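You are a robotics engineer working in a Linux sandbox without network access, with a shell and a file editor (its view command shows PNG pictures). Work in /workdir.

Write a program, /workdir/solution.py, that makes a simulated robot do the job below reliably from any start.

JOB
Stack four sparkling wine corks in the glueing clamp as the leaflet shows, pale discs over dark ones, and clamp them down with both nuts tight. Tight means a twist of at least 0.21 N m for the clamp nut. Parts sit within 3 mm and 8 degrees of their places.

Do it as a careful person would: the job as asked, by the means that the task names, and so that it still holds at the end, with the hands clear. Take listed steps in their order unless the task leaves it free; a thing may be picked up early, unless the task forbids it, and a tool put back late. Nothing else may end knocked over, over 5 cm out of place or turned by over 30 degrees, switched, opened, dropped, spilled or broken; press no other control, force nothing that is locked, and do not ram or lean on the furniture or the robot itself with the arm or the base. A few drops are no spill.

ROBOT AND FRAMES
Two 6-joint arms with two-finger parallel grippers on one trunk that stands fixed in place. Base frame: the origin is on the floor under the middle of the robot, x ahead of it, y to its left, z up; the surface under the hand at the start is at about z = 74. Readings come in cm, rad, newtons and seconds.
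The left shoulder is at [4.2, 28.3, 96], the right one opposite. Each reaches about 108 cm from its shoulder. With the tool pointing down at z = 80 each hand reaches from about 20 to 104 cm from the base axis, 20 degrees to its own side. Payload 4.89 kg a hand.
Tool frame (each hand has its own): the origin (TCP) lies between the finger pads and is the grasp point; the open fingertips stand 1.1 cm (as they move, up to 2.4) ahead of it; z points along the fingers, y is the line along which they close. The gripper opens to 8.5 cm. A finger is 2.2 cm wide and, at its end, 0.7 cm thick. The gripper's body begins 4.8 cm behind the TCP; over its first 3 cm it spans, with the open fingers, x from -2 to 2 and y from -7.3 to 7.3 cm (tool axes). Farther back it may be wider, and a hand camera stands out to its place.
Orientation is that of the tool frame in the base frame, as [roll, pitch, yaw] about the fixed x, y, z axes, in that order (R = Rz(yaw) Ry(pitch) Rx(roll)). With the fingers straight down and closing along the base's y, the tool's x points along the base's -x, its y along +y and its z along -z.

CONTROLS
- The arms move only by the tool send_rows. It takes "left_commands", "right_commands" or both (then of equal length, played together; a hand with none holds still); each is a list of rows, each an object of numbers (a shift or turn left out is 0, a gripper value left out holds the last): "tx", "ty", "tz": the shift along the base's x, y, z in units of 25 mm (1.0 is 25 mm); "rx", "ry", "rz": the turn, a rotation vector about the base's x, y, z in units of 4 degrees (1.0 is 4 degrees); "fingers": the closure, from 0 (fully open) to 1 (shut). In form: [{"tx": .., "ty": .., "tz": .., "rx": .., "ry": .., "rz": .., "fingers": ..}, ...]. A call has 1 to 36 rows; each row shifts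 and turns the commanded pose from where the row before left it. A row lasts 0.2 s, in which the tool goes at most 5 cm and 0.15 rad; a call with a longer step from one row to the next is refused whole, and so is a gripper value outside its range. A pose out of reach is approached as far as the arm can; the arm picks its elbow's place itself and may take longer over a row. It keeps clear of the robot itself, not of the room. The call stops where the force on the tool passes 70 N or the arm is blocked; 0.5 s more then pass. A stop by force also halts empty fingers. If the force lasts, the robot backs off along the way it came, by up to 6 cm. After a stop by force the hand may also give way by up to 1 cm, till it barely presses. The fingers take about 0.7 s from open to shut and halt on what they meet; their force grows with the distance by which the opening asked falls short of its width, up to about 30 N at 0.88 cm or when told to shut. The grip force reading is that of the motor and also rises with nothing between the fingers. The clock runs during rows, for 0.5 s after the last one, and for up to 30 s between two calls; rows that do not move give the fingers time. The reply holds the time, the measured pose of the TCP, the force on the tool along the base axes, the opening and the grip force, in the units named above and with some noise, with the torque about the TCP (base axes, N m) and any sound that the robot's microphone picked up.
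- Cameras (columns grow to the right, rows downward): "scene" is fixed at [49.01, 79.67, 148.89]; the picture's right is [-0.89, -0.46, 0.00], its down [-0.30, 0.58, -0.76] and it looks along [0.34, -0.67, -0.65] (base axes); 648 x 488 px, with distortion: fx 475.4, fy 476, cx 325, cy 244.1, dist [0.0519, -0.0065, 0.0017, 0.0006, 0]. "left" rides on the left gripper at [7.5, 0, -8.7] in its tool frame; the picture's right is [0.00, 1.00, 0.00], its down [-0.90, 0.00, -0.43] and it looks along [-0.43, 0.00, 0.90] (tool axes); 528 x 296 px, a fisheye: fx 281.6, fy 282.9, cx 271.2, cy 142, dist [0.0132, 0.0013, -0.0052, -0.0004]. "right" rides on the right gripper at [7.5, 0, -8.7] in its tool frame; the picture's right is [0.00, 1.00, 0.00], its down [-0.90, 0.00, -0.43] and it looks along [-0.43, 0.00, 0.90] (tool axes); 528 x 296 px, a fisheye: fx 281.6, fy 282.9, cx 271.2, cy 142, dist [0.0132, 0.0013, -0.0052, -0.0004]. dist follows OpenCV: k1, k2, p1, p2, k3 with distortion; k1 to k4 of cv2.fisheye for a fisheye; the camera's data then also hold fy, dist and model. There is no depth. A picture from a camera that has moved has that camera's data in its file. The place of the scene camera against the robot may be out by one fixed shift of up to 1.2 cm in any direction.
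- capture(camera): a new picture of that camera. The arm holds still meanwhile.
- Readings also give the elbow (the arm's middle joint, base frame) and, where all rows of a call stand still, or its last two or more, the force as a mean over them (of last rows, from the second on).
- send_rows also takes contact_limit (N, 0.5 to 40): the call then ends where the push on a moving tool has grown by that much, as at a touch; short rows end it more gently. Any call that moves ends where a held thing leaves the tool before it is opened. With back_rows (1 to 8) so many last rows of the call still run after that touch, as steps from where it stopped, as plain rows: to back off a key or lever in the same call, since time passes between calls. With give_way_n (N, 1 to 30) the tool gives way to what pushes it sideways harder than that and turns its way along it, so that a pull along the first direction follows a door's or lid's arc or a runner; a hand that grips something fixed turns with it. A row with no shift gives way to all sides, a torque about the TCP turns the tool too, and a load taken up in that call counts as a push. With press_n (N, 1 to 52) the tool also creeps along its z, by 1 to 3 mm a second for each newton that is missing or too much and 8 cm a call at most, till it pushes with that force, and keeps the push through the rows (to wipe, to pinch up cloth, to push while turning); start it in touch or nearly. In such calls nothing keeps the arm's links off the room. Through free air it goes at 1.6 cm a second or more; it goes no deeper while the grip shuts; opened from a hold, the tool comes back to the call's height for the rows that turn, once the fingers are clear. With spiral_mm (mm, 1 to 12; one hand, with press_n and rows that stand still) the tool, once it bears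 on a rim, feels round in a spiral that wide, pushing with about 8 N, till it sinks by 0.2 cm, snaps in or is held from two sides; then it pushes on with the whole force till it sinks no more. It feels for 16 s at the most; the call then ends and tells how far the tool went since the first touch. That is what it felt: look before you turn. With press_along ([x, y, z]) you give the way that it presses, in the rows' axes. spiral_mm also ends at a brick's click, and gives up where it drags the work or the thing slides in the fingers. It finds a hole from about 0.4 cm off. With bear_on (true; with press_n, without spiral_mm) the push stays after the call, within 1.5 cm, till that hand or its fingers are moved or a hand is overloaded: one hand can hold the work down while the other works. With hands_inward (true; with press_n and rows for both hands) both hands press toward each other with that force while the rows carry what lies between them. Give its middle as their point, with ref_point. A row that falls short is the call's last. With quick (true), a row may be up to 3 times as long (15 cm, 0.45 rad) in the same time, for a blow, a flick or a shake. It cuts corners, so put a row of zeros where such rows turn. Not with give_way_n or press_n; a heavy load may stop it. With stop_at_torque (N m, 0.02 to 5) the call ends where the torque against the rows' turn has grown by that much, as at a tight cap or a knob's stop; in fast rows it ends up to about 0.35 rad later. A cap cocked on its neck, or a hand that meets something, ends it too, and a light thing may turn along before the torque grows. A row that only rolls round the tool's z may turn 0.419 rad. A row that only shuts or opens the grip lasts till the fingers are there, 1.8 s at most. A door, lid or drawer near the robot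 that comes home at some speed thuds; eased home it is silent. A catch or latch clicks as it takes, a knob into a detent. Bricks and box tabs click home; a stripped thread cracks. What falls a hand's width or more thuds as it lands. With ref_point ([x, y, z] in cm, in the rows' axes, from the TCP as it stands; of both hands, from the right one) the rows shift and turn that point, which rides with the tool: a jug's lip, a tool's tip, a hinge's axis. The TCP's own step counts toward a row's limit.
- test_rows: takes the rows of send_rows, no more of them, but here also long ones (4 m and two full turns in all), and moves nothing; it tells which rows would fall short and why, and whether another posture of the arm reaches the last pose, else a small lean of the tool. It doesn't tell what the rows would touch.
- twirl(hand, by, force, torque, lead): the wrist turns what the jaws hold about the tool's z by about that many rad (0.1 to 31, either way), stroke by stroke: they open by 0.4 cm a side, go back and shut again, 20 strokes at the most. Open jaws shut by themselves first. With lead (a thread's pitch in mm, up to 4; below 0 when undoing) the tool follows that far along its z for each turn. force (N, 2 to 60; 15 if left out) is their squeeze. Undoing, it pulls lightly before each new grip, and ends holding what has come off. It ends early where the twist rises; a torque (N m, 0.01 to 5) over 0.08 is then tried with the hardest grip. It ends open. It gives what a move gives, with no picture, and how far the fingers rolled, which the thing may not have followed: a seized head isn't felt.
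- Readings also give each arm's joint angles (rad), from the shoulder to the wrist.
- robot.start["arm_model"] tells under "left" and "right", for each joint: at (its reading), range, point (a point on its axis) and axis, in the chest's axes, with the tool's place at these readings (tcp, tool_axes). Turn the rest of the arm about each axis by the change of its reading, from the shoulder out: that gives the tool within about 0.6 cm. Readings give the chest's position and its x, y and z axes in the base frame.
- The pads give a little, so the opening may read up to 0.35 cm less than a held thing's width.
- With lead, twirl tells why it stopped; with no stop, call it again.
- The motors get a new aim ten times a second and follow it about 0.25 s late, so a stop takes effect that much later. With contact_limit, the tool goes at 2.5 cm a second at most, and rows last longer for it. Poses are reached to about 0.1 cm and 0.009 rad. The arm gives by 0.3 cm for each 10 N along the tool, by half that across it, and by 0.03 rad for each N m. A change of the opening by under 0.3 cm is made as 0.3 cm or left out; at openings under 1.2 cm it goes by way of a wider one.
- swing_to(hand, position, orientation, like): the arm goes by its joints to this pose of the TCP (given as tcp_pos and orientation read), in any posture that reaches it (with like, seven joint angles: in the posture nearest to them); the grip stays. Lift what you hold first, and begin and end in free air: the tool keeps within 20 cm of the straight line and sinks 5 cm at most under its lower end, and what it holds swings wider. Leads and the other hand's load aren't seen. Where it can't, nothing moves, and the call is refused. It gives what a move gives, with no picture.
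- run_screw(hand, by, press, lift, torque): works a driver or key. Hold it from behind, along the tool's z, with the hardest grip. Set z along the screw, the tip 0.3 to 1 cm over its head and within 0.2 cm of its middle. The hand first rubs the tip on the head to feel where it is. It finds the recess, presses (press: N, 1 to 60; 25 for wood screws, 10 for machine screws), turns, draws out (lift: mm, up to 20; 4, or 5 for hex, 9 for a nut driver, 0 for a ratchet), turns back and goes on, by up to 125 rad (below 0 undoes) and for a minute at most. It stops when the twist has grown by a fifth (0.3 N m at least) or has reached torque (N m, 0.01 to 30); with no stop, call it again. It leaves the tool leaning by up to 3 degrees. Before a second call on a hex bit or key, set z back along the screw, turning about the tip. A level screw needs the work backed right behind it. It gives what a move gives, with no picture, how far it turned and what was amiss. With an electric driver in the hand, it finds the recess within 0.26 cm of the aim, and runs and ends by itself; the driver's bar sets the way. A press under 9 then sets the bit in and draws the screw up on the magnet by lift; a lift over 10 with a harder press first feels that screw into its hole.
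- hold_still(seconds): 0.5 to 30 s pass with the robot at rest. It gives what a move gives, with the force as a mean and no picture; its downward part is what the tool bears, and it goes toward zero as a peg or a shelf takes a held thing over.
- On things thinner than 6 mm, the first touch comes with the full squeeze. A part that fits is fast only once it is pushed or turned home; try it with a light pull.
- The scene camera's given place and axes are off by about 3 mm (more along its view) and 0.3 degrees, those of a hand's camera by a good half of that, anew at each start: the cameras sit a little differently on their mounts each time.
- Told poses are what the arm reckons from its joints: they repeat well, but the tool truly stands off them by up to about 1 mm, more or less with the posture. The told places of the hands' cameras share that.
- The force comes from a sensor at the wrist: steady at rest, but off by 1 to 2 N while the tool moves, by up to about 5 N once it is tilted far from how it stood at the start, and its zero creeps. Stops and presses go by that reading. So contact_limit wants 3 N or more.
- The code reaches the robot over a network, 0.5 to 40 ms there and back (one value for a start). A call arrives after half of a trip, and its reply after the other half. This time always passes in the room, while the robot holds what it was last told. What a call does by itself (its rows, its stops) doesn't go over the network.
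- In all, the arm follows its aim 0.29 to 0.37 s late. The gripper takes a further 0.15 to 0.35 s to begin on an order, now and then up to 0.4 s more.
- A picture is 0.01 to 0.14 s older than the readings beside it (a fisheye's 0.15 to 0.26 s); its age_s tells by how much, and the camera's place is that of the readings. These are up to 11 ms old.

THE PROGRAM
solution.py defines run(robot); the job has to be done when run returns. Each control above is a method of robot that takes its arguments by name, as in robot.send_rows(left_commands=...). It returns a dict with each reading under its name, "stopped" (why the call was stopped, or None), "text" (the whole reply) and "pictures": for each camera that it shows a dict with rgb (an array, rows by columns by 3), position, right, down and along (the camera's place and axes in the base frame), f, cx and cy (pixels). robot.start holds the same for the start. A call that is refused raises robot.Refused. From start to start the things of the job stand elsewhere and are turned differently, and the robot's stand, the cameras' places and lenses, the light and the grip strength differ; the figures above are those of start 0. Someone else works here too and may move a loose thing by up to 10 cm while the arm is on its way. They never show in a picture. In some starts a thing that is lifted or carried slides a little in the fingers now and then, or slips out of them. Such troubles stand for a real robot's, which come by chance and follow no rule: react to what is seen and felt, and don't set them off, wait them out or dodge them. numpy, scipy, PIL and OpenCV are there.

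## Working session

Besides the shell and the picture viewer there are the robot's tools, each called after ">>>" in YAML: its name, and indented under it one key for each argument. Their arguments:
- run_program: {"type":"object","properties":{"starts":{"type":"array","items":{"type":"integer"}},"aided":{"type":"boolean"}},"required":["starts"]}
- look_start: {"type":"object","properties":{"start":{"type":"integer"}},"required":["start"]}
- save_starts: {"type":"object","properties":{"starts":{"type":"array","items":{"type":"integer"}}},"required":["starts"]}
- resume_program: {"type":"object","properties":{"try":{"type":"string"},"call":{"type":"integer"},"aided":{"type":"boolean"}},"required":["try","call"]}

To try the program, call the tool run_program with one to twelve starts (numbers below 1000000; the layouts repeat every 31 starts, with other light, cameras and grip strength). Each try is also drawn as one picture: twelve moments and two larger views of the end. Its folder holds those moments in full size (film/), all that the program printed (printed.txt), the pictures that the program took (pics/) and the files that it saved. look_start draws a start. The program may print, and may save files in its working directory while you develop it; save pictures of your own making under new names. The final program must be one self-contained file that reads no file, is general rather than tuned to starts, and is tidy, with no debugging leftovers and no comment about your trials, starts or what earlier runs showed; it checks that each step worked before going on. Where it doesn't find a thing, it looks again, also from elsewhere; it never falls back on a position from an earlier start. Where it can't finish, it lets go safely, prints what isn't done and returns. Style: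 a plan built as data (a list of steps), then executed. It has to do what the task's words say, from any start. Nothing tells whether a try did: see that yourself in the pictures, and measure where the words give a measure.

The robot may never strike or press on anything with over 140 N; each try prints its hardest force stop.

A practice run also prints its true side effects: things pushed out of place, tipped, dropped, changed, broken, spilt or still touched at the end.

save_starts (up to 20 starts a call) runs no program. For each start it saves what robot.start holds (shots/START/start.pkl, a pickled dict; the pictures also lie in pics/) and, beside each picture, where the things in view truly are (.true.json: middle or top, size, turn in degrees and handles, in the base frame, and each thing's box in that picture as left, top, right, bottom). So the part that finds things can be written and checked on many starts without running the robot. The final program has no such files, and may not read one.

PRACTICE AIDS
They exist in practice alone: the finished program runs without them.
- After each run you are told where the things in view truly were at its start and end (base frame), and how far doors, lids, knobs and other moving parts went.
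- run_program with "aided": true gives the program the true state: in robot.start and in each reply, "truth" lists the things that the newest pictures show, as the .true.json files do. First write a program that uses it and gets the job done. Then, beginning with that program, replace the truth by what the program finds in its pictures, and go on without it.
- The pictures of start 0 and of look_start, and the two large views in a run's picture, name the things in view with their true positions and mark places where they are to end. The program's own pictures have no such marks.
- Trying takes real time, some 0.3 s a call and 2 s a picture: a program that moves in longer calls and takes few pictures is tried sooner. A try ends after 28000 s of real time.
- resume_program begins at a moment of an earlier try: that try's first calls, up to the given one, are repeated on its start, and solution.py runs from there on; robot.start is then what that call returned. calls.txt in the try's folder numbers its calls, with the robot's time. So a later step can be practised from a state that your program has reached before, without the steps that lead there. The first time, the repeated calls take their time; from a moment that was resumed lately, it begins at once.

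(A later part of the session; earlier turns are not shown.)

```bash
cd /workdir && wc -l src/*.py dev/*.py && cat src/a_head.py src/b_tool.py
```

```text
  200 src/a_head.py
   94 src/b_tool.py
   88 src/c_view.py
   94 src/d_fit.py
  230 src/e_survey.py
  130 src/f_reach.py
  159 src/g_hand.py
  226 src/h_plan.py
  335 src/i_job.py
   39 dev/cam.py
   34 dev/data.py
    6 dev/ed.py
   57 dev/mini.py
   16 dev/mont.py
   40 dev/spy.py
   24 dev/sum.py
   22 dev/tcal.py
   46 dev/tplan.py
   31 dev/tsurvey.py
   23 dev/wrap.py
   48 dev/xlib.py
 1942 total
"""Stack four sparkling wine corks in the glueing clamp and clamp them down.

Lengths are in cm and angles in degrees, all in the robot's base frame.
"""
import contextlib
import copy
import itertools
import math
from dataclasses import dataclass, field, replace
from functools import cached_property, lru_cache

import cv2
import numpy as np
from scipy import ndimage, optimize
from scipy.spatial.transform import Rotation

# ---------------------------------------------------------------- the things

TABLE = 74.0
UP = np.array([0.0, 0.0, 1.0])

# Length, width and height of the flat things.
SLAB_SIZE = {"base": (30.0, 8.0, 1.0), "bar": (29.2, 3.0, 1.2),
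             "cork tray": (19.0, 18.0, 1.5), "disc tray": (23.2, 12.6, 0.8)}
CORK_TRAY_FLOOR = TABLE + 0.4
PEDESTAL_TOP = TABLE + 1.8

# The clamp: places along its base, and heights.
CAGES = (-8.4, -2.8, 2.8, 8.4)
STUDS = (-12.8, 12.8)
PLACES = {**dict.fromkeys(("body", "dark disc", "pale disc", "pad"), CAGES[::-1]), "bar": (0.0,), "nut": STUDS[::-1]}
PIN_OFFSET = (1.56, 0.98)
PIN_TOP = TABLE + 7.2
STUD_TOP = TABLE + 11.0
SEAT = {"body": TABLE + 1.4, "dark disc": TABLE + 5.0, "pale disc": TABLE + 5.6, "pad": TABLE + 6.2,
        "bar": TABLE + 8.6, "nut": TABLE + 9.8}
NUT_START = SEAT["nut"] + 0.62

# The round parts. A rim is a radius, a height and the way that its face looks.
RADIUS = 1.5
BOSS_RADIUS = 0.75
FLANGE = 0.6
HEIGHT = {"body": 3.6, "dark disc": 0.6, "pale disc": 0.6, "pad": 2.4, "nut": 1.4}
RIMS = {kind: [(RADIUS, height, 1), (RADIUS, 0.0, -1)] for kind, height in HEIGHT.items()}
RIMS["pad"] = [(RADIUS, FLANGE, 1), (RADIUS, 0.0, -1), (BOSS_RADIUS, HEIGHT["pad"], 1)]
RIMS["nut"].append((0.43, HEIGHT["nut"], 1))


class Trouble(Exception):
    """A step that did not work out."""


def heading(degrees):
    """The level unit vector that points this way."""
    return np.array([math.cos(math.radians(degrees)), math.sin(math.radians(degrees))])


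def bearing(vector):
    return math.degrees(math.atan2(vector[1], vector[0]))


def wrap(degrees, period=360.0):
    return (degrees + period / 2) % period - period / 2


def at_height(xy, z):
    xy = np.asarray(xy, float)
    return np.concatenate([xy, np.broadcast_to(z, xy.shape[:-1])[..., None]], -1)


def distance(a, b):
    return float(np.linalg.norm(np.asarray(a)[:2] - np.asarray(b)[:2]))


def unit(vectors):
    return vectors / (np.linalg.norm(vectors, axis=-1, keepdims=True) + 1e-12)


def circle(radius, count):
    angle = np.arange(count) * 2 * math.pi / count
    return radius * np.stack([np.cos(angle), np.sin(angle)], -1)


def square(half, step):
    """The points of a square grid round the origin."""
    line = step * np.arange(-round(half / step), round(half / step) + 1)
    return np.stack(np.meshgrid(line, line, indexing="ij"), -1)


def box_points(boxes, spacing):
    """Points that fill these boxes (each given by its x, y and z ranges), their faces included."""
    grids = [np.meshgrid(*(np.linspace(low, high, 1 + math.ceil((high - low) / spacing)) for low, high in box))
             for box in boxes]
    return np.concatenate([np.stack(grid, -1).reshape(-1, 3) for grid in grids])


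@dataclass(eq=False)
class Slab:
    """A rectangular thing that lies flat."""
    kind: str
    xy: np.ndarray
    yaw: float
    foot: float = TABLE

    @property
    def size(self):
        return SLAB_SIZE[self.kind]

    @property
    def top(self):
        return self.foot + self.size[2]

    def point(self, along, across=0.0):
        along, across = np.asarray(along)[..., None], np.asarray(across)[..., None]
        return self.xy + along * heading(self.yaw) + across * heading(self.yaw + 90)

    def local(self, xy):
        offset = np.asarray(xy) - self.xy
        return offset @ heading(self.yaw), offset @ heading(self.yaw + 90)

    def outside(self, xy):
        """How far these points lie outside the outline; below zero within it."""
        along, across = self.local(xy)
        return np.maximum(np.abs(along) - self.size[0] / 2, np.abs(across) - self.size[1] / 2)

    def moved(self, change):
        return replace(self, xy=self.xy + change[:2], yaw=self.yaw + change[2])

    def way_to(self, other, count):
        change = np.array([*(other.xy - self.xy), other.yaw - self.yaw])
        return [self.moved(change * share) for share in np.linspace(0.0, 1.0, count)]

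    def body(self):
        """Points all over its faces."""
        local = box_points([[(-size / 2, size / 2) for size in self.size]], 0.6)
        return at_height(self.point(local[:, 0], local[:, 1]), local[:, 2] + (self.foot + self.top) / 2)

    def edges(self, eye):
        """Points on the outline as it is seen from there, and the edge's direction at each."""
        points, directions = [], []
        for side in range(4):
            out, run = heading(self.yaw + 90 * side), heading(self.yaw + 90 * side + 90)
            middle, half = self.xy + out * self.size[side % 2] / 2, self.size[1 - side % 2] / 2 - 0.4
            line = middle + np.linspace(-half, half, 36 if side % 2 else 16)[:, None] * run
            points.append(at_height(line, self.foot if (eye[:2] - middle) @ out > 0 else self.top))
            directions.append(np.broadcast_to(at_height(run, 0.0), points[-1].shape))
        return np.concatenate(points), np.concatenate(directions)


@dataclass(eq=False)
class Part:
    """A round part: the middle of its lower face, and its axis."""
    kind: str
    p: np.ndarray
    axis: np.ndarray = field(default_factory=UP.copy)

    @property
    def xy(self):
        return self.p[:2]

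    @property
    def foot(self):
        return self.p[2]

    @property
    def top(self):
        return self.foot + HEIGHT[self.kind]

    def moved(self, change):
        return replace(self, p=self.p + at_height(change[:2], 0.0))

    def spokes(self, count):
        """Unit vectors all round its axis."""
        first = unit(np.cross(self.axis, [0.6, 0.8, 0.01]))
        return circle(1.0, count) @ np.array([first, np.cross(self.axis, first)])

    def body(self):
        """Points round its rims."""
        return np.concatenate([self.p + height * self.axis + radius * self.spokes(16)
                               for radius, height, _ in RIMS[self.kind]])

    def edges(self, eye):
        """Points on the rims that can be seen from there, and the rim's direction at each."""
        points, directions = [], []
        for radius, height, face in RIMS[self.kind]:
            out = self.spokes(round(32 * radius))
            middle = self.p + height * self.axis
            sight = unit(eye - middle)
            shown = out[(face * self.axis @ sight > 0) | (out @ sight > 0.1)]
            points.append(middle + radius * shown)
            directions.append(np.cross(self.axis, shown))
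        return np.concatenate(points), np.concatenate(directions)



def seated(base, kind, along):
    """A thing of this kind as it sits in the clamp; a nut as it sits at the start of its thread."""
    if kind == "bar":
        return replace(base, kind=kind, foot=SEAT[kind])
    return Part(kind, at_height(base.point(along), NUT_START if kind == "nut" else SEAT[kind]))

# ---------------------------------------------------------------- the hand

TOOL_LENGTH = 24.2
CAMERA_PLACE = np.array([7.5, 0.0, -8.7])
CAMERA_SIGHT = np.array([-0.43, 0.0, 0.9])
FULL_OPENING = 8.5


@dataclass(eq=False)
class Pose:
    """A place of the TCP. The tool leans about its closing axis, its tips toward yaw."""
    p: np.ndarray
    yaw: float = 0.0
    lean: float = 0.0

    @cached_property
    def axes(self):
        (x, y), (cosine, sine) = heading(self.yaw), heading(self.lean)
        return np.array([[-x * cosine, -y, x * sine], [-y * cosine, x, y * sine], [-sine, 0.0, -cosine]])

    @property
    def wrist(self):
        return self.p - TOOL_LENGTH * self.axes[:, 2]

    def shifted(self, xy=(0.0, 0.0), z=0.0):
        return replace(self, p=self.p + at_height(xy, z))

    def at(self, z):
        return replace(self, p=at_height(self.p[:2], z))

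    def toward(self, other, share):
        """A pose on the way to the other, on which the wrist goes straight as seen from above."""
        pose = Pose(self.p + share * (other.p - self.p), self.yaw + share * (other.yaw - self.yaw),
                    self.lean + share * (other.lean - self.lean))
        return pose.shifted((self.wrist + share * (other.wrist - self.wrist) - pose.wrist)[:2])

    def way_to(self, other, step):
        """The poses up to the other one, at most so far and 7.5 degrees apart."""
        turn = math.hypot(other.yaw - self.yaw, other.lean - self.lean)
        for count in itertools.count(max(1, math.ceil(turn / 7.5))):
            way = [self.toward(other, i / count) for i in range(count + 1)]
            if np.linalg.norm(np.diff([pose.p for pose in way], axis=0), axis=1).max() <= step:
                return way[1:]


def tip_length(opening):
    """How far the fingertips stand ahead of the TCP; they swing on links."""
    link = 5.715
    return 2.4 - link + math.sqrt(link ** 2 - (opening / 2 - 0.6) ** 2)


def hand_boxes(opening):
    """The gripper with its cameras as boxes (x, y and z ranges) in the tool frame."""
    tip, half = tip_length(opening), opening / 2
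    boxes = [((-2.0, 2.0), (-3.8, 3.8), (-10.0, -4.8)), ((-3.8, 3.8), (-4.2, 4.2), (-20.0, -10.0)),
             ((-5.7, -3.0), (-2.2, 2.2), (-12.0, -8.3)), ((3.8, 9.8), (-1.8, 1.8), (-12.0, -8.3))]
    for side in (-1, 1):
        for x, y, z in (((-1.1, 1.1), (half, half + 0.75), (tip - 1.0, tip)),
                        ((-1.1, 1.1), (half, half + 1.1), (tip - 4.2, tip - 1.0)),
                        ((-2.0, 2.0), (max(half - 1.0, 1.0), half + 3.2), (-5.0, tip - 4.2)),
                        ((-1.5, 1.5), (3.0, 7.3), (-8.0, -4.8))):
            boxes.append((x, tuple(sorted((side * y[0], side * y[1]))), z))
    return boxes


@lru_cache
def hand_points(opening):
    return box_points(hand_boxes(opening), 0.9)


# For each kind: the width that is gripped, and above the foot the height of the grip and of the fingertips.
GRIP = {"body": (3.0, 2.6, 1.4), "dark disc": (3.0, 0.3, -0.7), "pale disc": (3.0, 0.3, -0.7),
        "pad": (1.5, 2.0, 0.95), "nut": (3.0, 1.1, 0.2), "bar": (3.0, 0.95, 0.2)}
GRIP_PLAY = 1.1


def aimed(point, gap, yaw, lean):
    """The pose in which the hand's camera looks straight at this point from so far."""
    return Pose(point - Pose(point, yaw, lean).axes @ (CAMERA_PLACE + gap * CAMERA_SIGHT), yaw, lean)


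def pinch(point, lowest, width, yaw, lean):
    """The pose that has this point between the fingers, with the fingertips down to that height."""
    cosine, sine = heading(abs(lean))
    depth = (point[2] - lowest - 1.1 * sine) / cosine
    return Pose(point + (depth - tip_length(width)) * Pose(point, yaw, lean).axes[:, 2], yaw, lean)


def grasp(thing, yaw, lean, floor=-np.inf):
    """The pose in which the fingers hold this thing, their tips clear of the floor."""
    width, height, tips = GRIP[thing.kind]
    return pinch(at_height(thing.xy, thing.foot + height), max(thing.foot + tips, floor + 0.1), width, yaw, lean)
```

```bash
cd /workdir && cat src/c_view.py src/d_fit.py
```

```text
# ---------------------------------------------------------------- pictures

TABLE_TINT = np.array([0.85, 0.99, 1.16])


class View:
    """A picture from a hand's fisheye camera. The mount error (shift, turn) is in the camera's axes."""

    def __init__(self, picture, in_the_way, mount_error):
        self.picture = picture
        self.focus = np.array([picture["f"], picture["fy"]])
        self.centre = np.array([picture["cx"], picture["cy"]]) - 0.5
        left, _, right = np.linalg.svd([picture["right"], picture["down"], picture["along"]])
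        self.told_axes = left @ right
        self.mount(mount_error)
        self.rgb = self.balanced(np.asarray(picture["rgb"], np.float32))
        tone = cv2.GaussianBlur(np.sqrt(self.rgb + 10.0), (0, 0), 0.8)
        self.slopes = [cv2.Sobel(tone, cv2.CV_32F, 1 - i, i, scale=1 / 8) for i in (0, 1)]
        self.clear = self.past(in_the_way)

    def mount(self, error):
        self.origin = np.asarray(self.picture["position"], float) + error[:3] @ self.told_axes
        self.axes = Rotation.from_rotvec(error[3:]).as_matrix() @ self.told_axes

    @staticmethod
    def balanced(rgb):
        """Takes the colour cast out, going by the blue table; what is overexposed stays white."""
        pixels = rgb[::4, ::4].reshape(-1, 3)
        table = pixels[(pixels[:, 2] > 1.15 * pixels[:, 0]) & (pixels[:, 2] > 90) & (pixels[:, 2] < 245)]
        if len(table) < 200:
            return rgb
        gain = np.sqrt(TABLE_TINT / np.median(table / table.mean(1, keepdims=True), 0))
        return np.minimum(rgb * np.float32(gain / gain.min()), 255.0)

    def past(self, bodies):
        """The pixels that look past these bodies, each given by points."""
        clear = np.zeros(self.rgb.shape[:2], np.uint8)
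        clear[2:-2, 2:-2] = 1
        for points in bodies:
            cv2.fillConvexPoly(clear, cv2.convexHull(np.round(self.project(points)).astype(np.int32)), 0)
        return cv2.erode(clear, np.ones((9, 9), np.uint8), borderValue=1).astype(np.float32)

    def project(self, points):
        local = (np.asarray(points, float) - self.origin) @ self.axes.T
        k1, k2, k3, k4 = self.picture["dist"]
        radius = np.hypot(local[..., 0], local[..., 1]) + 1e-9
        angle = np.arctan2(radius, local[..., 2])
        squared = angle * angle
        bent = angle * (1.0 + squared * (k1 + squared * (k2 + squared * (k3 + squared * k4))))
        return local[..., :2] * (bent / radius)[..., None] * self.focus + self.centre

    @staticmethod
    def read(image, pixels):
        grid = np.clip(pixels, -100, 2000).astype(np.float32).reshape(len(pixels), -1, 2)
        values = cv2.remap(image, grid, None, cv2.INTER_LINEAR)
        return values.reshape(pixels.shape[:-1] + image.shape[2:])

    def colours(self, points):
        """The colours at these points, and whether the camera has a clear sight of them."""
        pixels = self.project(points)
        return self.read(self.rgb, pixels), self.read(self.clear, pixels) > 0.99

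    def detail(self, points):
        """Pixels to a square cm of a level surface at these points."""
        offset = self.origin - points
        return self.focus[0] ** 2 * np.abs(offset[..., 2]) / np.linalg.norm(offset, axis=-1) ** 3

    def normals(self, points, directions):
        """The directions across these edges in the picture; outward where they run anticlockwise."""
        run = unit(self.project(points + 0.05 * directions) - self.project(points))
        return np.stack([-run[..., 1], run[..., 0]], -1)

    def slope(self, pixels, normals):
        """How fast the colour changes at these pixels along the normals."""
        return sum(self.read(self.slopes[i], pixels) * normals[..., i, None] for i in (0, 1))


def tints(colour):
    """Warmth (red over blue), greenness and brightness of colours."""
    red, green, blue = np.moveaxis(colour, -1, 0)
    total = red + green + blue + 20.0
    return (red - blue) / total, (2 * green - red - blue) / total, total / 3


def ramp(value, low, high):
    return np.clip((value - low) / (high - low), 0.0, 1.0)


# ---------------------------------------------------------------- fitting shapes to edges

# The change of colour from a thing to the table round it: at its upper edges, and at its foot.
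CONTRAST = {"base": ([0.0, -1.0, 1.0], [0.3, 0.6, 0.1]), "bar": ([-0.7, 0.0, 0.7], [-0.7, 0.0, 0.7])}


def support(view, thing, shifts):
    """For each shift of the thing, how well its edges show in the picture, from 0 to 1."""
    points, directions = thing.edges(view.origin)
    normals = view.normals(points, directions)
    pixels = view.project(points + at_height(shifts, 0.0)[:, None])
    across = np.linalg.norm(view.slope(pixels, normals), axis=-1)
    along = np.linalg.norm(view.slope(pixels, normals[:, ::-1] * [1, -1]), axis=-1)
    strength = np.maximum(across - 1.5 * along, 0.0)
    clear = view.read(view.clear, pixels) > 0.99
    return (clear * strength / (strength + 0.15)).sum(1) / np.maximum(clear.sum(1), 0.7 * len(points))


def trace(view, thing, reach):
    """Finds the thing's edges within so many pixels: their pixels, normals and weights."""
    points, directions = thing.edges(view.origin)
    normals = view.normals(points, directions)
    steps = np.arange(-reach, reach + 0.1, 0.25)
    pixels = view.project(points)[:, None] + steps[:, None] * normals[:, None]
    slope = view.slope(pixels, normals[:, None])
    if thing.kind in CONTRAST:
        strength = (slope * np.where(points[:, None, 2:] > thing.foot, *CONTRAST[thing.kind])).sum(-1)
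    else:
        strength = np.linalg.norm(slope, axis=-1)
    best, rows = strength.argmax(1), np.arange(len(points))
    peak = strength[rows, best]
    crest = np.maximum(strength - 0.7 * peak[:, None], 0.0) * (np.abs(steps - steps[best, None]) <= 1.5)
    found = (crest[..., None] * pixels).sum(1) / (crest.sum(1)[:, None] + 1e-9)
    clear = view.read(view.clear, pixels).min(1) > 0.99
    weights = ramp(peak, 0.06, 0.25) * clear * (best > 0) * (best < len(steps) - 1)
    return points, found, normals, weights, clear


def gaps(view, thing, traced, change):
    """How many pixels the traced edges lie off those of the thing, were it shifted and turned so."""
    points, found, normals = traced[:3]
    offset, (cosine, sine) = points[:, :2] - thing.xy, heading(change[2])
    moved = at_height(thing.xy + change[:2] + offset @ [[cosine, sine], [-sine, cosine]], points[:, 2])
    return ((view.project(moved) - found) * normals).sum(-1)


def adjust(views, things, reaches, leeway, mount_error=None):
    """Moves the things onto their edges in the views, and with a mount error to begin with, fits that too.

    Returns the things, the share of their visible edges that agree in the worst view, and the mount error.
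    """
    count = len(things)
    spread = np.concatenate([np.tile([leeway, leeway, 3 * leeway], count), [0.5], [0.15] * 3, [0.003] * 3])
    extra = [0.0] if mount_error is None else [0.0, *mount_error]
    for reach in reaches:
        traces = [(view, i, trace(view, things[i], reach)) for view in views for i in range(count)]

        def misfits(change):
            for view in views if mount_error is not None else ():
                view.mount(change[-6:])
            return [gaps(view, things[i], traced, change[3 * i:3 * i + 3]) + change[3 * count]
                    for view, i, traced in traces]

        weights, clear = (np.concatenate([traced[i] for _, _, traced in traces]) for i in (3, 4))
        shown_in = np.concatenate([[views.index(view)] * len(traced[0]) for view, _, traced in traces])
        change = optimize.least_squares(
            lambda x: np.concatenate([np.concatenate(misfits(x)) * weights, 0.3 * x / spread[:len(x)]]),
            np.concatenate([np.zeros(3 * count), extra]), loss="soft_l1", f_scale=0.4, x_scale="jac",
            ftol=1e-4, max_nfev=20).x
        agreeing = (np.abs(np.concatenate(misfits(change))) < 1.0) & (weights > 0.3)
        share = (np.bincount(shown_in, agreeing) / np.maximum(np.bincount(shown_in, clear), 20)).min()
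        things = [thing.moved(change[3 * i:3 * i + 3]) for i, thing in enumerate(things)]
        extra = change[3 * count:]
    return things, share, extra[1:]


def fit(views, thing, reaches, leeway=3.0):
    """The thing moved onto its edges in the views, and the share of them that agree."""
    things, share, _ = adjust(views, [thing], reaches, leeway)
    return things[0], share


def search(views, part, within):
    """The best place for the part within so far of where it is thought to be, and its support."""
    shifts = square(within, 0.125)
    scores, weight = np.zeros(shifts.shape[:2]), 1e-9
    for view in views:
        score = support(view, part, shifts.reshape(-1, 2)).reshape(scores.shape)
        if len(views) > 1:
            score = 0.2 * score + 0.8 * ndimage.maximum_filter(score, 3)
        scores, weight = scores + view.detail(part.p) * score, weight + view.detail(part.p)
    best = np.unravel_index(scores.argmax(), scores.shape)
    return part.moved(shifts[best]), float(scores[best] / weight)
```

```bash
cd /workdir && cat src/e_survey.py src/f_reach.py
```

```text
# ---------------------------------------------------------------- the table from above

CELL = 0.25
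CORNER = np.array([52.0, -62.0])
GRID = CORNER + CELL * np.stack(np.meshgrid(np.arange(273), np.arange(545), indexing="ij"), -1)
FAR_ROWS = slice(-24, None)
TALL = TABLE + 60.0
LEAFLET_SLOPE = 4.0
COUNT = {"body": 4, "dark disc": 4, "pale disc": 4, "pad": 4, "nut": 2}

# For each kind's upper face, the bounds of its warmth, its greenness and the one less the other.
TINT_BOUNDS = {"body": ((0.06, 0.4), (-0.08, 0.09), (0.05, 0.4)),
               "dark disc": ((0.11, 0.4), (-0.1, 0.03), (0.2, 0.5)),
               "pale disc": ((0.01, 0.22), (-0.02, 0.07), (-0.02, 0.15)),
               "pad": ((-0.08, 0.14), (-0.1, 0.03), (-0.08, 0.22)),
               "nut": ((0.08, 0.7), (0.05, 0.3), (0.0, 0.5))}


def cells(xy):
    """The indices of the grid's cells nearest to these points."""
    index = np.rint((np.asarray(xy)[..., :2] - CORNER) / CELL).astype(int)
    return np.clip(index[..., 0], 0, GRID.shape[0] - 1), np.clip(index[..., 1], 0, GRID.shape[1] - 1)


def round_kernel(radius):
    return (np.linalg.norm(square(radius, CELL), axis=-1) <= radius + 1e-6).astype(np.uint8)


def chart(views, heights):
    """The colours of the grid's cells at these heights, from the views that show them best."""
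    points = at_height(GRID, heights)
    total, weight = 0.0, 0.0
    for view in views:
        colour, clear = view.colours(points)
        share = clear * view.detail(points) ** 2 * (1.05 - ramp(colour.max(-1), 235.0, 254.0))
        total, weight = total + colour * share[..., None], weight + share
    return ((total + 1.0) / (weight + 0.01)[..., None]).astype(np.float32)


def slab_likeness(colours):
    """How much each cell of a chart looks like each of the slabs, and like the bare table."""
    warmth, green, _ = tints(colours)
    blue = warmth < -0.04
    green -= np.median(green[blue])
    bare = ramp(warmth / np.median(warmth[blue]), 0.2, 0.5) * (1.0 - ramp(green, 0.04, 0.08))
    return {"base": ramp(green, 0.03, 0.08) * (1.0 - ramp(warmth, 0.14, 0.22)),
            "bar": ramp(warmth, 0.0, 0.08) * (1.0 - ramp(green, 0.1, 0.16)),
            "cork tray": ramp(warmth, 0.1, 0.2) * ramp(green, 0.06, 0.12),
            "disc tray": (1.0 - bare) * (1.0 - ramp(green, 0.02, 0.06))}, bare


def match_slab(kind, likeness, bare):
    """The slab that covers the most of its colour and has the most bare table round it."""
    patch = square(17.0, 2 * CELL)
    best = (-1.0, None)
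    for yaw in range(0, 180, 4):
        outside = Slab(kind, np.zeros(2), yaw).outside(patch)
        score = sum(cv2.filter2D(np.float32(image[::2, ::2]), -1, np.float32(mask / mask.sum()),
                                 borderType=cv2.BORDER_CONSTANT)
                    for image, mask in ((likeness, outside < 0), (bare, np.abs(outside - 1.0) < 0.7))) - 1.0
        place = np.unravel_index(score.argmax(), score.shape)
        best = max(best, (score[place], Slab(kind, GRID[::2, ::2][place], yaw)), key=lambda pair: pair[0])
    return best[1] if best[0] > 0.35 else None


def tint_match(views, part):
    """How well the colour of the part's upper face suits its kind, from 0 to 1.

    Glints only make it paler, so the view that shows it warmest counts.
    """
    face = part.p + at_height(circle(0.95, 16), RIMS[part.kind][0][1])
    warmth, green, _ = max(tuple(np.median(tints(view.colours(face)[0]), axis=1)) for view in views)
    bounded = zip((warmth, green, warmth - green), TINT_BOUNDS[part.kind])
    return max(1.0 - sum(max(low - value, value - high, 0.0) for value, (low, high) in bounded) / 0.08, 0.0)


def best_views(views, point, count):
    """The views that show the surroundings of this point best."""
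    clear = [view for view in views if view.colours(point + at_height(circle(1.6, 8), 0.0))[1].mean() > 0.7]
    return sorted(clear, key=lambda view: -view.detail(point))[:count]


def blobs(colour):
    """The cells where a patch of a part's size stands out from its surroundings, the clearest first."""
    warmth, green, bright = tints(colour)
    features = np.dstack([warmth, green, 0.25 * np.log(bright)]).astype(np.float32)
    radius = np.linalg.norm(square(2.5, CELL), axis=-1)
    inner, ring = radius < 1.3, (radius > 1.8) & (radius < 2.5)
    contrast = cv2.filter2D(features, -1, np.float32(inner / inner.sum() - ring / ring.sum()))
    strength = np.linalg.norm(contrast, axis=-1)
    peaks = (strength > 0.025) & (strength == cv2.dilate(strength, round_kernel(1.5)))
    return GRID[peaks][np.argsort(-strength[peaks])]


class Bench:
    """What is known of the table and the things on it."""

    def __init__(self):
        self.slabs = {}
        self.parts = []
        self.stacks = [[] for _ in CAGES]
        self.bar_on = False
        self.nuts_on = []
        self.rim = np.array([[60.0, -50.0], [98.0, 66.0]])
        self.fixed = np.where((GRID[..., 0] > 98.0) | (GRID[..., 1] < -50.0), TALL, STUD_TOP)

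    @property
    def base(self):
        return self.slabs["base"]

    def wanted(self, kind):
        """How many parts of this kind are not in the clamp yet."""
        return COUNT[kind] - (len(self.nuts_on) if kind == "nut" else sum(kind in stack for stack in self.stacks))

    def mounted(self):
        """The things that are in the clamp."""
        things = [seated(self.base, kind, along) for along, stack in zip(CAGES, self.stacks) for kind in stack]
        return things + [seated(self.base, "bar", 0.0)] * self.bar_on

    def pedestals(self):
        if "disc tray" not in self.slabs:
            return np.zeros((0, 2))
        return self.slabs["disc tray"].point(np.repeat(CAGES, 2), np.tile([-3.2, 3.2], 4))

    def floor(self, kind, xy):
        """The height that a part of this kind stands on at these points."""
        floor = np.full(np.shape(xy)[:-1], TABLE)
        for slab in self.slabs.values():
            if slab.foot == TABLE:
                floor[slab.outside(xy) < -0.5] = CORK_TRAY_FLOOR if slab.kind == "cork tray" else slab.top
        for pedestal in self.pedestals() if "disc" in kind else ():
            floor[np.linalg.norm(xy - pedestal, axis=-1) < 1.3] = PEDESTAL_TOP
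        return floor

    def survey(self, views):
        """Finds the table's edges and all things on it in these views."""
        likeness, bare = slab_likeness(chart(views, TABLE + 0.8))
        found = {kind: match_slab(kind, likeness[kind], bare) for kind in SLAB_SIZE}
        if self.bar_on:
            likeness = slab_likeness(chart(views, SEAT["nut"]))[0]["bar"]
            bar = match_slab("bar", likeness, 1.0 - likeness)
            found.update(bar=None, base=bar and replace(bar, kind="base"))
        known, self.slabs = self.slabs, {}
        for slab in filter(None, found.values()):
            slab.yaw += 180 * round((known.get(slab.kind, slab).yaw - slab.yaw) / 180)
            self.add(fit(best_views(views, at_height(slab.xy, TABLE), 3), slab, (6, 3, 2))[0])
        self.find_fixtures(bare > 0.5)
        self.find_parts(views)

    def find_fixtures(self, bare):
        """The table's edges, the rack beyond its right one and the tall things at its back."""
        for slab in self.slabs.values():
            bare = bare | (slab.outside(GRID) < 1.0)
        within = [np.flatnonzero(bare[part].mean(axis) > 0.6)[[0, -1]]
                  for part, axis in ((np.s_[:, 80:-80], 1), (np.s_[60:160], 0))]
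        self.rim = CORNER + CELL * np.array(within).T
        on_table = ((GRID > self.rim[0] + 1.0) & (GRID < [np.inf, self.rim[1, 1] - 1.0])).all(-1)
        covered = cv2.morphologyEx(np.uint8(~bare & on_table), cv2.MORPH_CLOSE, round_kernel(0.75))
        bulky = cv2.morphologyEx(covered, cv2.MORPH_OPEN, round_kernel(2.5))
        labels = ndimage.label(bulky)[0]
        tall = np.isin(labels, labels[FAR_ROWS]) & (labels > 0)
        depth = CELL * np.maximum.accumulate(cv2.dilate(np.uint8(tall), round_kernel(0.5)), axis=0).cumsum(0)
        self.fixed = np.where(GRID[..., 1] < self.rim[0, 1] - 0.5, TALL, TABLE + LEAFLET_SLOPE * depth)

    def may_lie(self, xy):
        """Whether a loose part could be at this point."""
        in_cage = "base" in self.slabs and min(distance(xy, cage) for cage in self.base.point(CAGES)) < 2.5
        on_table = self.rim[0, 0] < xy[0] and xy[1] < self.rim[1, 1] and self.fixed[cells(xy)] == TABLE
        return on_table and not in_cage

    def expects(self, part):
        """Whether such a part was there before, or belongs on what it stands on."""
        home = {"body": CORK_TRAY_FLOOR, "dark disc": PEDESTAL_TOP, "pale disc": PEDESTAL_TOP}.get(part.kind, TABLE)
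        same = [known.kind == part.kind for known in self.parts if distance(known.xy, part.xy) < 1.0]
        return any(same) if same else part.foot == home

    def candidates(self, views, kind):
        """All that looks like an upright part of this kind, each with its merit."""
        floor = self.floor(kind, GRID)
        for xy in filter(self.may_lie, blobs(chart(views, floor + RIMS[kind][0][1]))):
            part = Part(kind, at_height(xy, floor[cells(xy)]))
            near = best_views(views, part.p, 3)
            if near and tint_match(near, part):
                part, sureness = search(near, part, 1.75)
                sureness *= tint_match(near, part)
                if sureness > 0.4 and self.may_lie(part.xy):
                    yield sureness + 0.25 * self.expects(part), part

    def find_parts(self, views):
        """Gives each part that is not in the clamp a place of its own, with the greatest merit in all."""
        found = [pair for kind in filter(self.wanted, COUNT) for pair in self.candidates(views, kind)]
        places = []
        for merit, part in sorted(found, key=lambda pair: -pair[0]):
            same = next((place for place in places if distance(part.xy, place[0][1].xy) < 2.5), None)
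            places.append([(merit, part)]) if same is None else same.append((merit, part))
        offers = [[next((pair for pair in place if pair[1].kind == kind), (0.0, None)) for place in places]
                  for kind in COUNT for _ in range(self.wanted(kind))]
        merits = np.array([[merit for merit, _ in row] for row in offers], ndmin=2)
        chosen = zip(*optimize.linear_sum_assignment(merits, maximize=True))
        self.parts = [offers[row][column][1] for row, column in chosen if merits[row, column]]
        self.debug = found

    def loose(self, kind):
        return [thing for thing in (*self.parts, *self.slabs.values()) if thing.kind == kind]

    def missing(self):
        """The kinds of which too few have been found."""
        needed = {**dict.fromkeys(SLAB_SIZE, 1), "bar": int(not self.bar_on)}
        needed.update({kind: self.wanted(kind) for kind in COUNT})
        return [kind for kind, count in needed.items() if len(self.loose(kind)) < count]

    def add(self, thing):
        if thing.kind in SLAB_SIZE:
            self.slabs[thing.kind] = thing
        else:
            self.parts.append(thing)

    def remove(self, thing):
        self.slabs.pop(thing.kind, None)
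        self.parts = [part for part in self.parts if part is not thing]

    def installed(self, kind, along):
        if kind == "bar":
            self.bar_on = True
        elif kind == "nut":
            self.nuts_on.append(along)
        else:
            self.stacks[CAGES.index(along)].append(kind)


# ---------------------------------------------------------------- reach and room

WRIST_ASIDE = 13.35
WRIST_LINK = 10.0
LONGEST_SPAN = 80.6
WIDEST_ROLL = 162.0
LINK_RADIUS = 6.0


def grown(heights, radius):
    """The heights spread out by about this radius."""
    steps = round(radius / CELL)
    corners = round(0.414 * steps)
    heights = cv2.dilate(heights, np.ones((2 * corners + 1, 2 * corners + 1), np.uint8))
    return cv2.dilate(heights, round_kernel(CELL), iterations=steps - corners)


class Relief:
    """The heights of all that stands on the table, but for the things, cages and studs left out."""

    def __init__(self, bench, without=()):
        self.heights = bench.fixed.astype(np.float32)
        for slab in bench.slabs.values():
            if slab not in without:
                self.add_slab(slab)
        for part in bench.parts:
            if part not in without:
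                self.add_round(part.xy, RADIUS, part.top + 0.2)
        if "base" in bench.slabs and bench.base not in without:
            self.add_clamp(bench, without)

    def add(self, xy, extent, inside, top):
        (x0, x1), (y0, y1) = cells([xy - extent - 1.0, xy + extent + 1.0])
        window = self.heights[x0:x1, y0:y1]
        np.maximum(window, np.where(inside(GRID[x0:x1, y0:y1]) < 0.4, top, TABLE), out=window)

    def add_round(self, xy, radius, top):
        self.add(xy, radius, lambda points: np.linalg.norm(points - xy, axis=-1) - radius, top)

    def add_slab(self, slab):
        self.add(slab.xy, math.hypot(*slab.size[:2]) / 2, slab.outside, slab.top)

    def add_clamp(self, bench, without):
        for along, stack in zip(CAGES, bench.stacks):
            if along not in without:
                for sign in itertools.product((-1, 1), repeat=2):
                    self.add_round(bench.base.point(*(np.multiply(sign, PIN_OFFSET) + [along, 0])), 0.2, PIN_TOP + 0.2)
                for kind in stack:
                    self.add_round(bench.base.point(along), GRIP[kind][0] / 2, SEAT[kind] + HEIGHT[kind])
        for along in STUDS:
            if along not in without:
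                self.add_round(bench.base.point(along), 1.5 if bench.bar_on else 0.4, STUD_TOP + 0.3)
        if bench.bar_on:
            self.add_slab(seated(bench.base, "bar", 0.0))

    def add_arm(self, arm, pose):
        for point in (*arm.links(pose), pose.p, (pose.p + pose.wrist) / 2, pose.p + pose.axes @ CAMERA_PLACE):
            self.add_round(point[:2], LINK_RADIUS, TALL)
        return self

    @cached_property
    def wide(self):
        """The heights with room to spare, for travelling."""
        return grown(self.heights, 1.0) + 0.8

    @cached_property
    def widest(self):
        """The heights that the middles of the arm's links must stay above."""
        return grown(self.heights, LINK_RADIUS) + LINK_RADIUS


def height_above(heights, points):
    return float((points[:, 2] - heights[cells(points)]).min())


@dataclass(eq=False)
class Arm:
    """The geometry of an arm; its wrist lies aside of its plane, toward the robot's middle."""
    shoulder: np.ndarray

    def facing(self, wrist):
        offset = wrist[:2] - self.shoulder[:2]
        return bearing(offset) + np.sign(self.shoulder[1]) * math.degrees(math.asin(WRIST_ASIDE / math.hypot(*offset)))

    def links(self, pose):
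        """Points in the wrist's three joints and in the forearm."""
        wrist = pose.wrist
        (x, y), (a, b, c) = heading(self.facing(wrist)), pose.axes[:, 2]
        second = wrist - WRIST_LINK * unit(np.array([-c * x, -c * y, a * x + b * y]))
        first = second + np.sign(self.shoulder[1]) * WRIST_ASIDE * np.array([-y, x, 0.0])
        return np.array([wrist, second, first, *(first + share * (self.shoulder - first) for share in (0.1, 0.2))])

    def roll(self, pose):
        """About how far the wrist is rolled from its middle position."""
        return wrap(pose.yaw - self.facing(pose.wrist))

    def unwound(self, pose):
        """The same pose, its yaw counted as the wrist has to roll to it."""
        return replace(pose, yaw=self.facing(pose.wrist) + self.roll(pose))

    def slack(self, pose):
        """How much longer the arm could stretch in this pose; below zero where it is out of reach."""
        wrist, second, first = self.links(pose)[:3]
        roll = math.degrees(math.acos(np.clip((second - wrist) @ pose.axes[:, 0] / WRIST_LINK, -1.0, 1.0)))
        return LONGEST_SPAN - float(np.linalg.norm(first - self.shoulder)) if roll < WIDEST_ROLL else -99.0

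    def room(self, pose, relief, shape, travelling=False):
        """How far the arm, with this shape on its tool, stays clear of things and of its limits."""
        room = min(self.slack(pose), height_above(relief.widest, self.links(pose)))
        if room < -1.0:
            return room
        return min(room, height_above(relief.wide if travelling else relief.heights, pose.p + shape @ pose.axes.T))

    def drawn_in(self, pose, by):
        return pose.shifted(by * unit(self.shoulder[:2] - pose.wrist[:2]))

    def route(self, start, goal, relief, shape):
        """The corners of a clear and low way from one pose to the other."""
        start, goal = self.unwound(start), self.unwound(goal)
        least = min(0.0, *(self.room(pose, relief, shape, True) - 0.05 for pose in (start, goal)))
        detours = itertools.product((None, 0, 2, 4, 7, 10, 14), (0, 3, 7, 14))
        for rise, draw in sorted(detours, key=lambda detour: (-1 if detour[0] is None else detour[0]) + detour[1]):
            ends = [pose if rise is None else pose.at(max(start.p[2], goal.p[2]) + rise) for pose in (start, goal)]
            corners = [start, *(self.drawn_in(pose, draw) for pose in ends), goal]
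            if all(self.room(pose, relief, shape, True) >= least
                   for a, b in zip(corners, corners[1:]) for pose in a.way_to(b, 1.5)):
                return [b for a, b in zip(corners, corners[1:]) if np.linalg.norm(b.p - a.p) > 0.01] or [goal]
        raise Trouble("there is no clear way for the hand")
```

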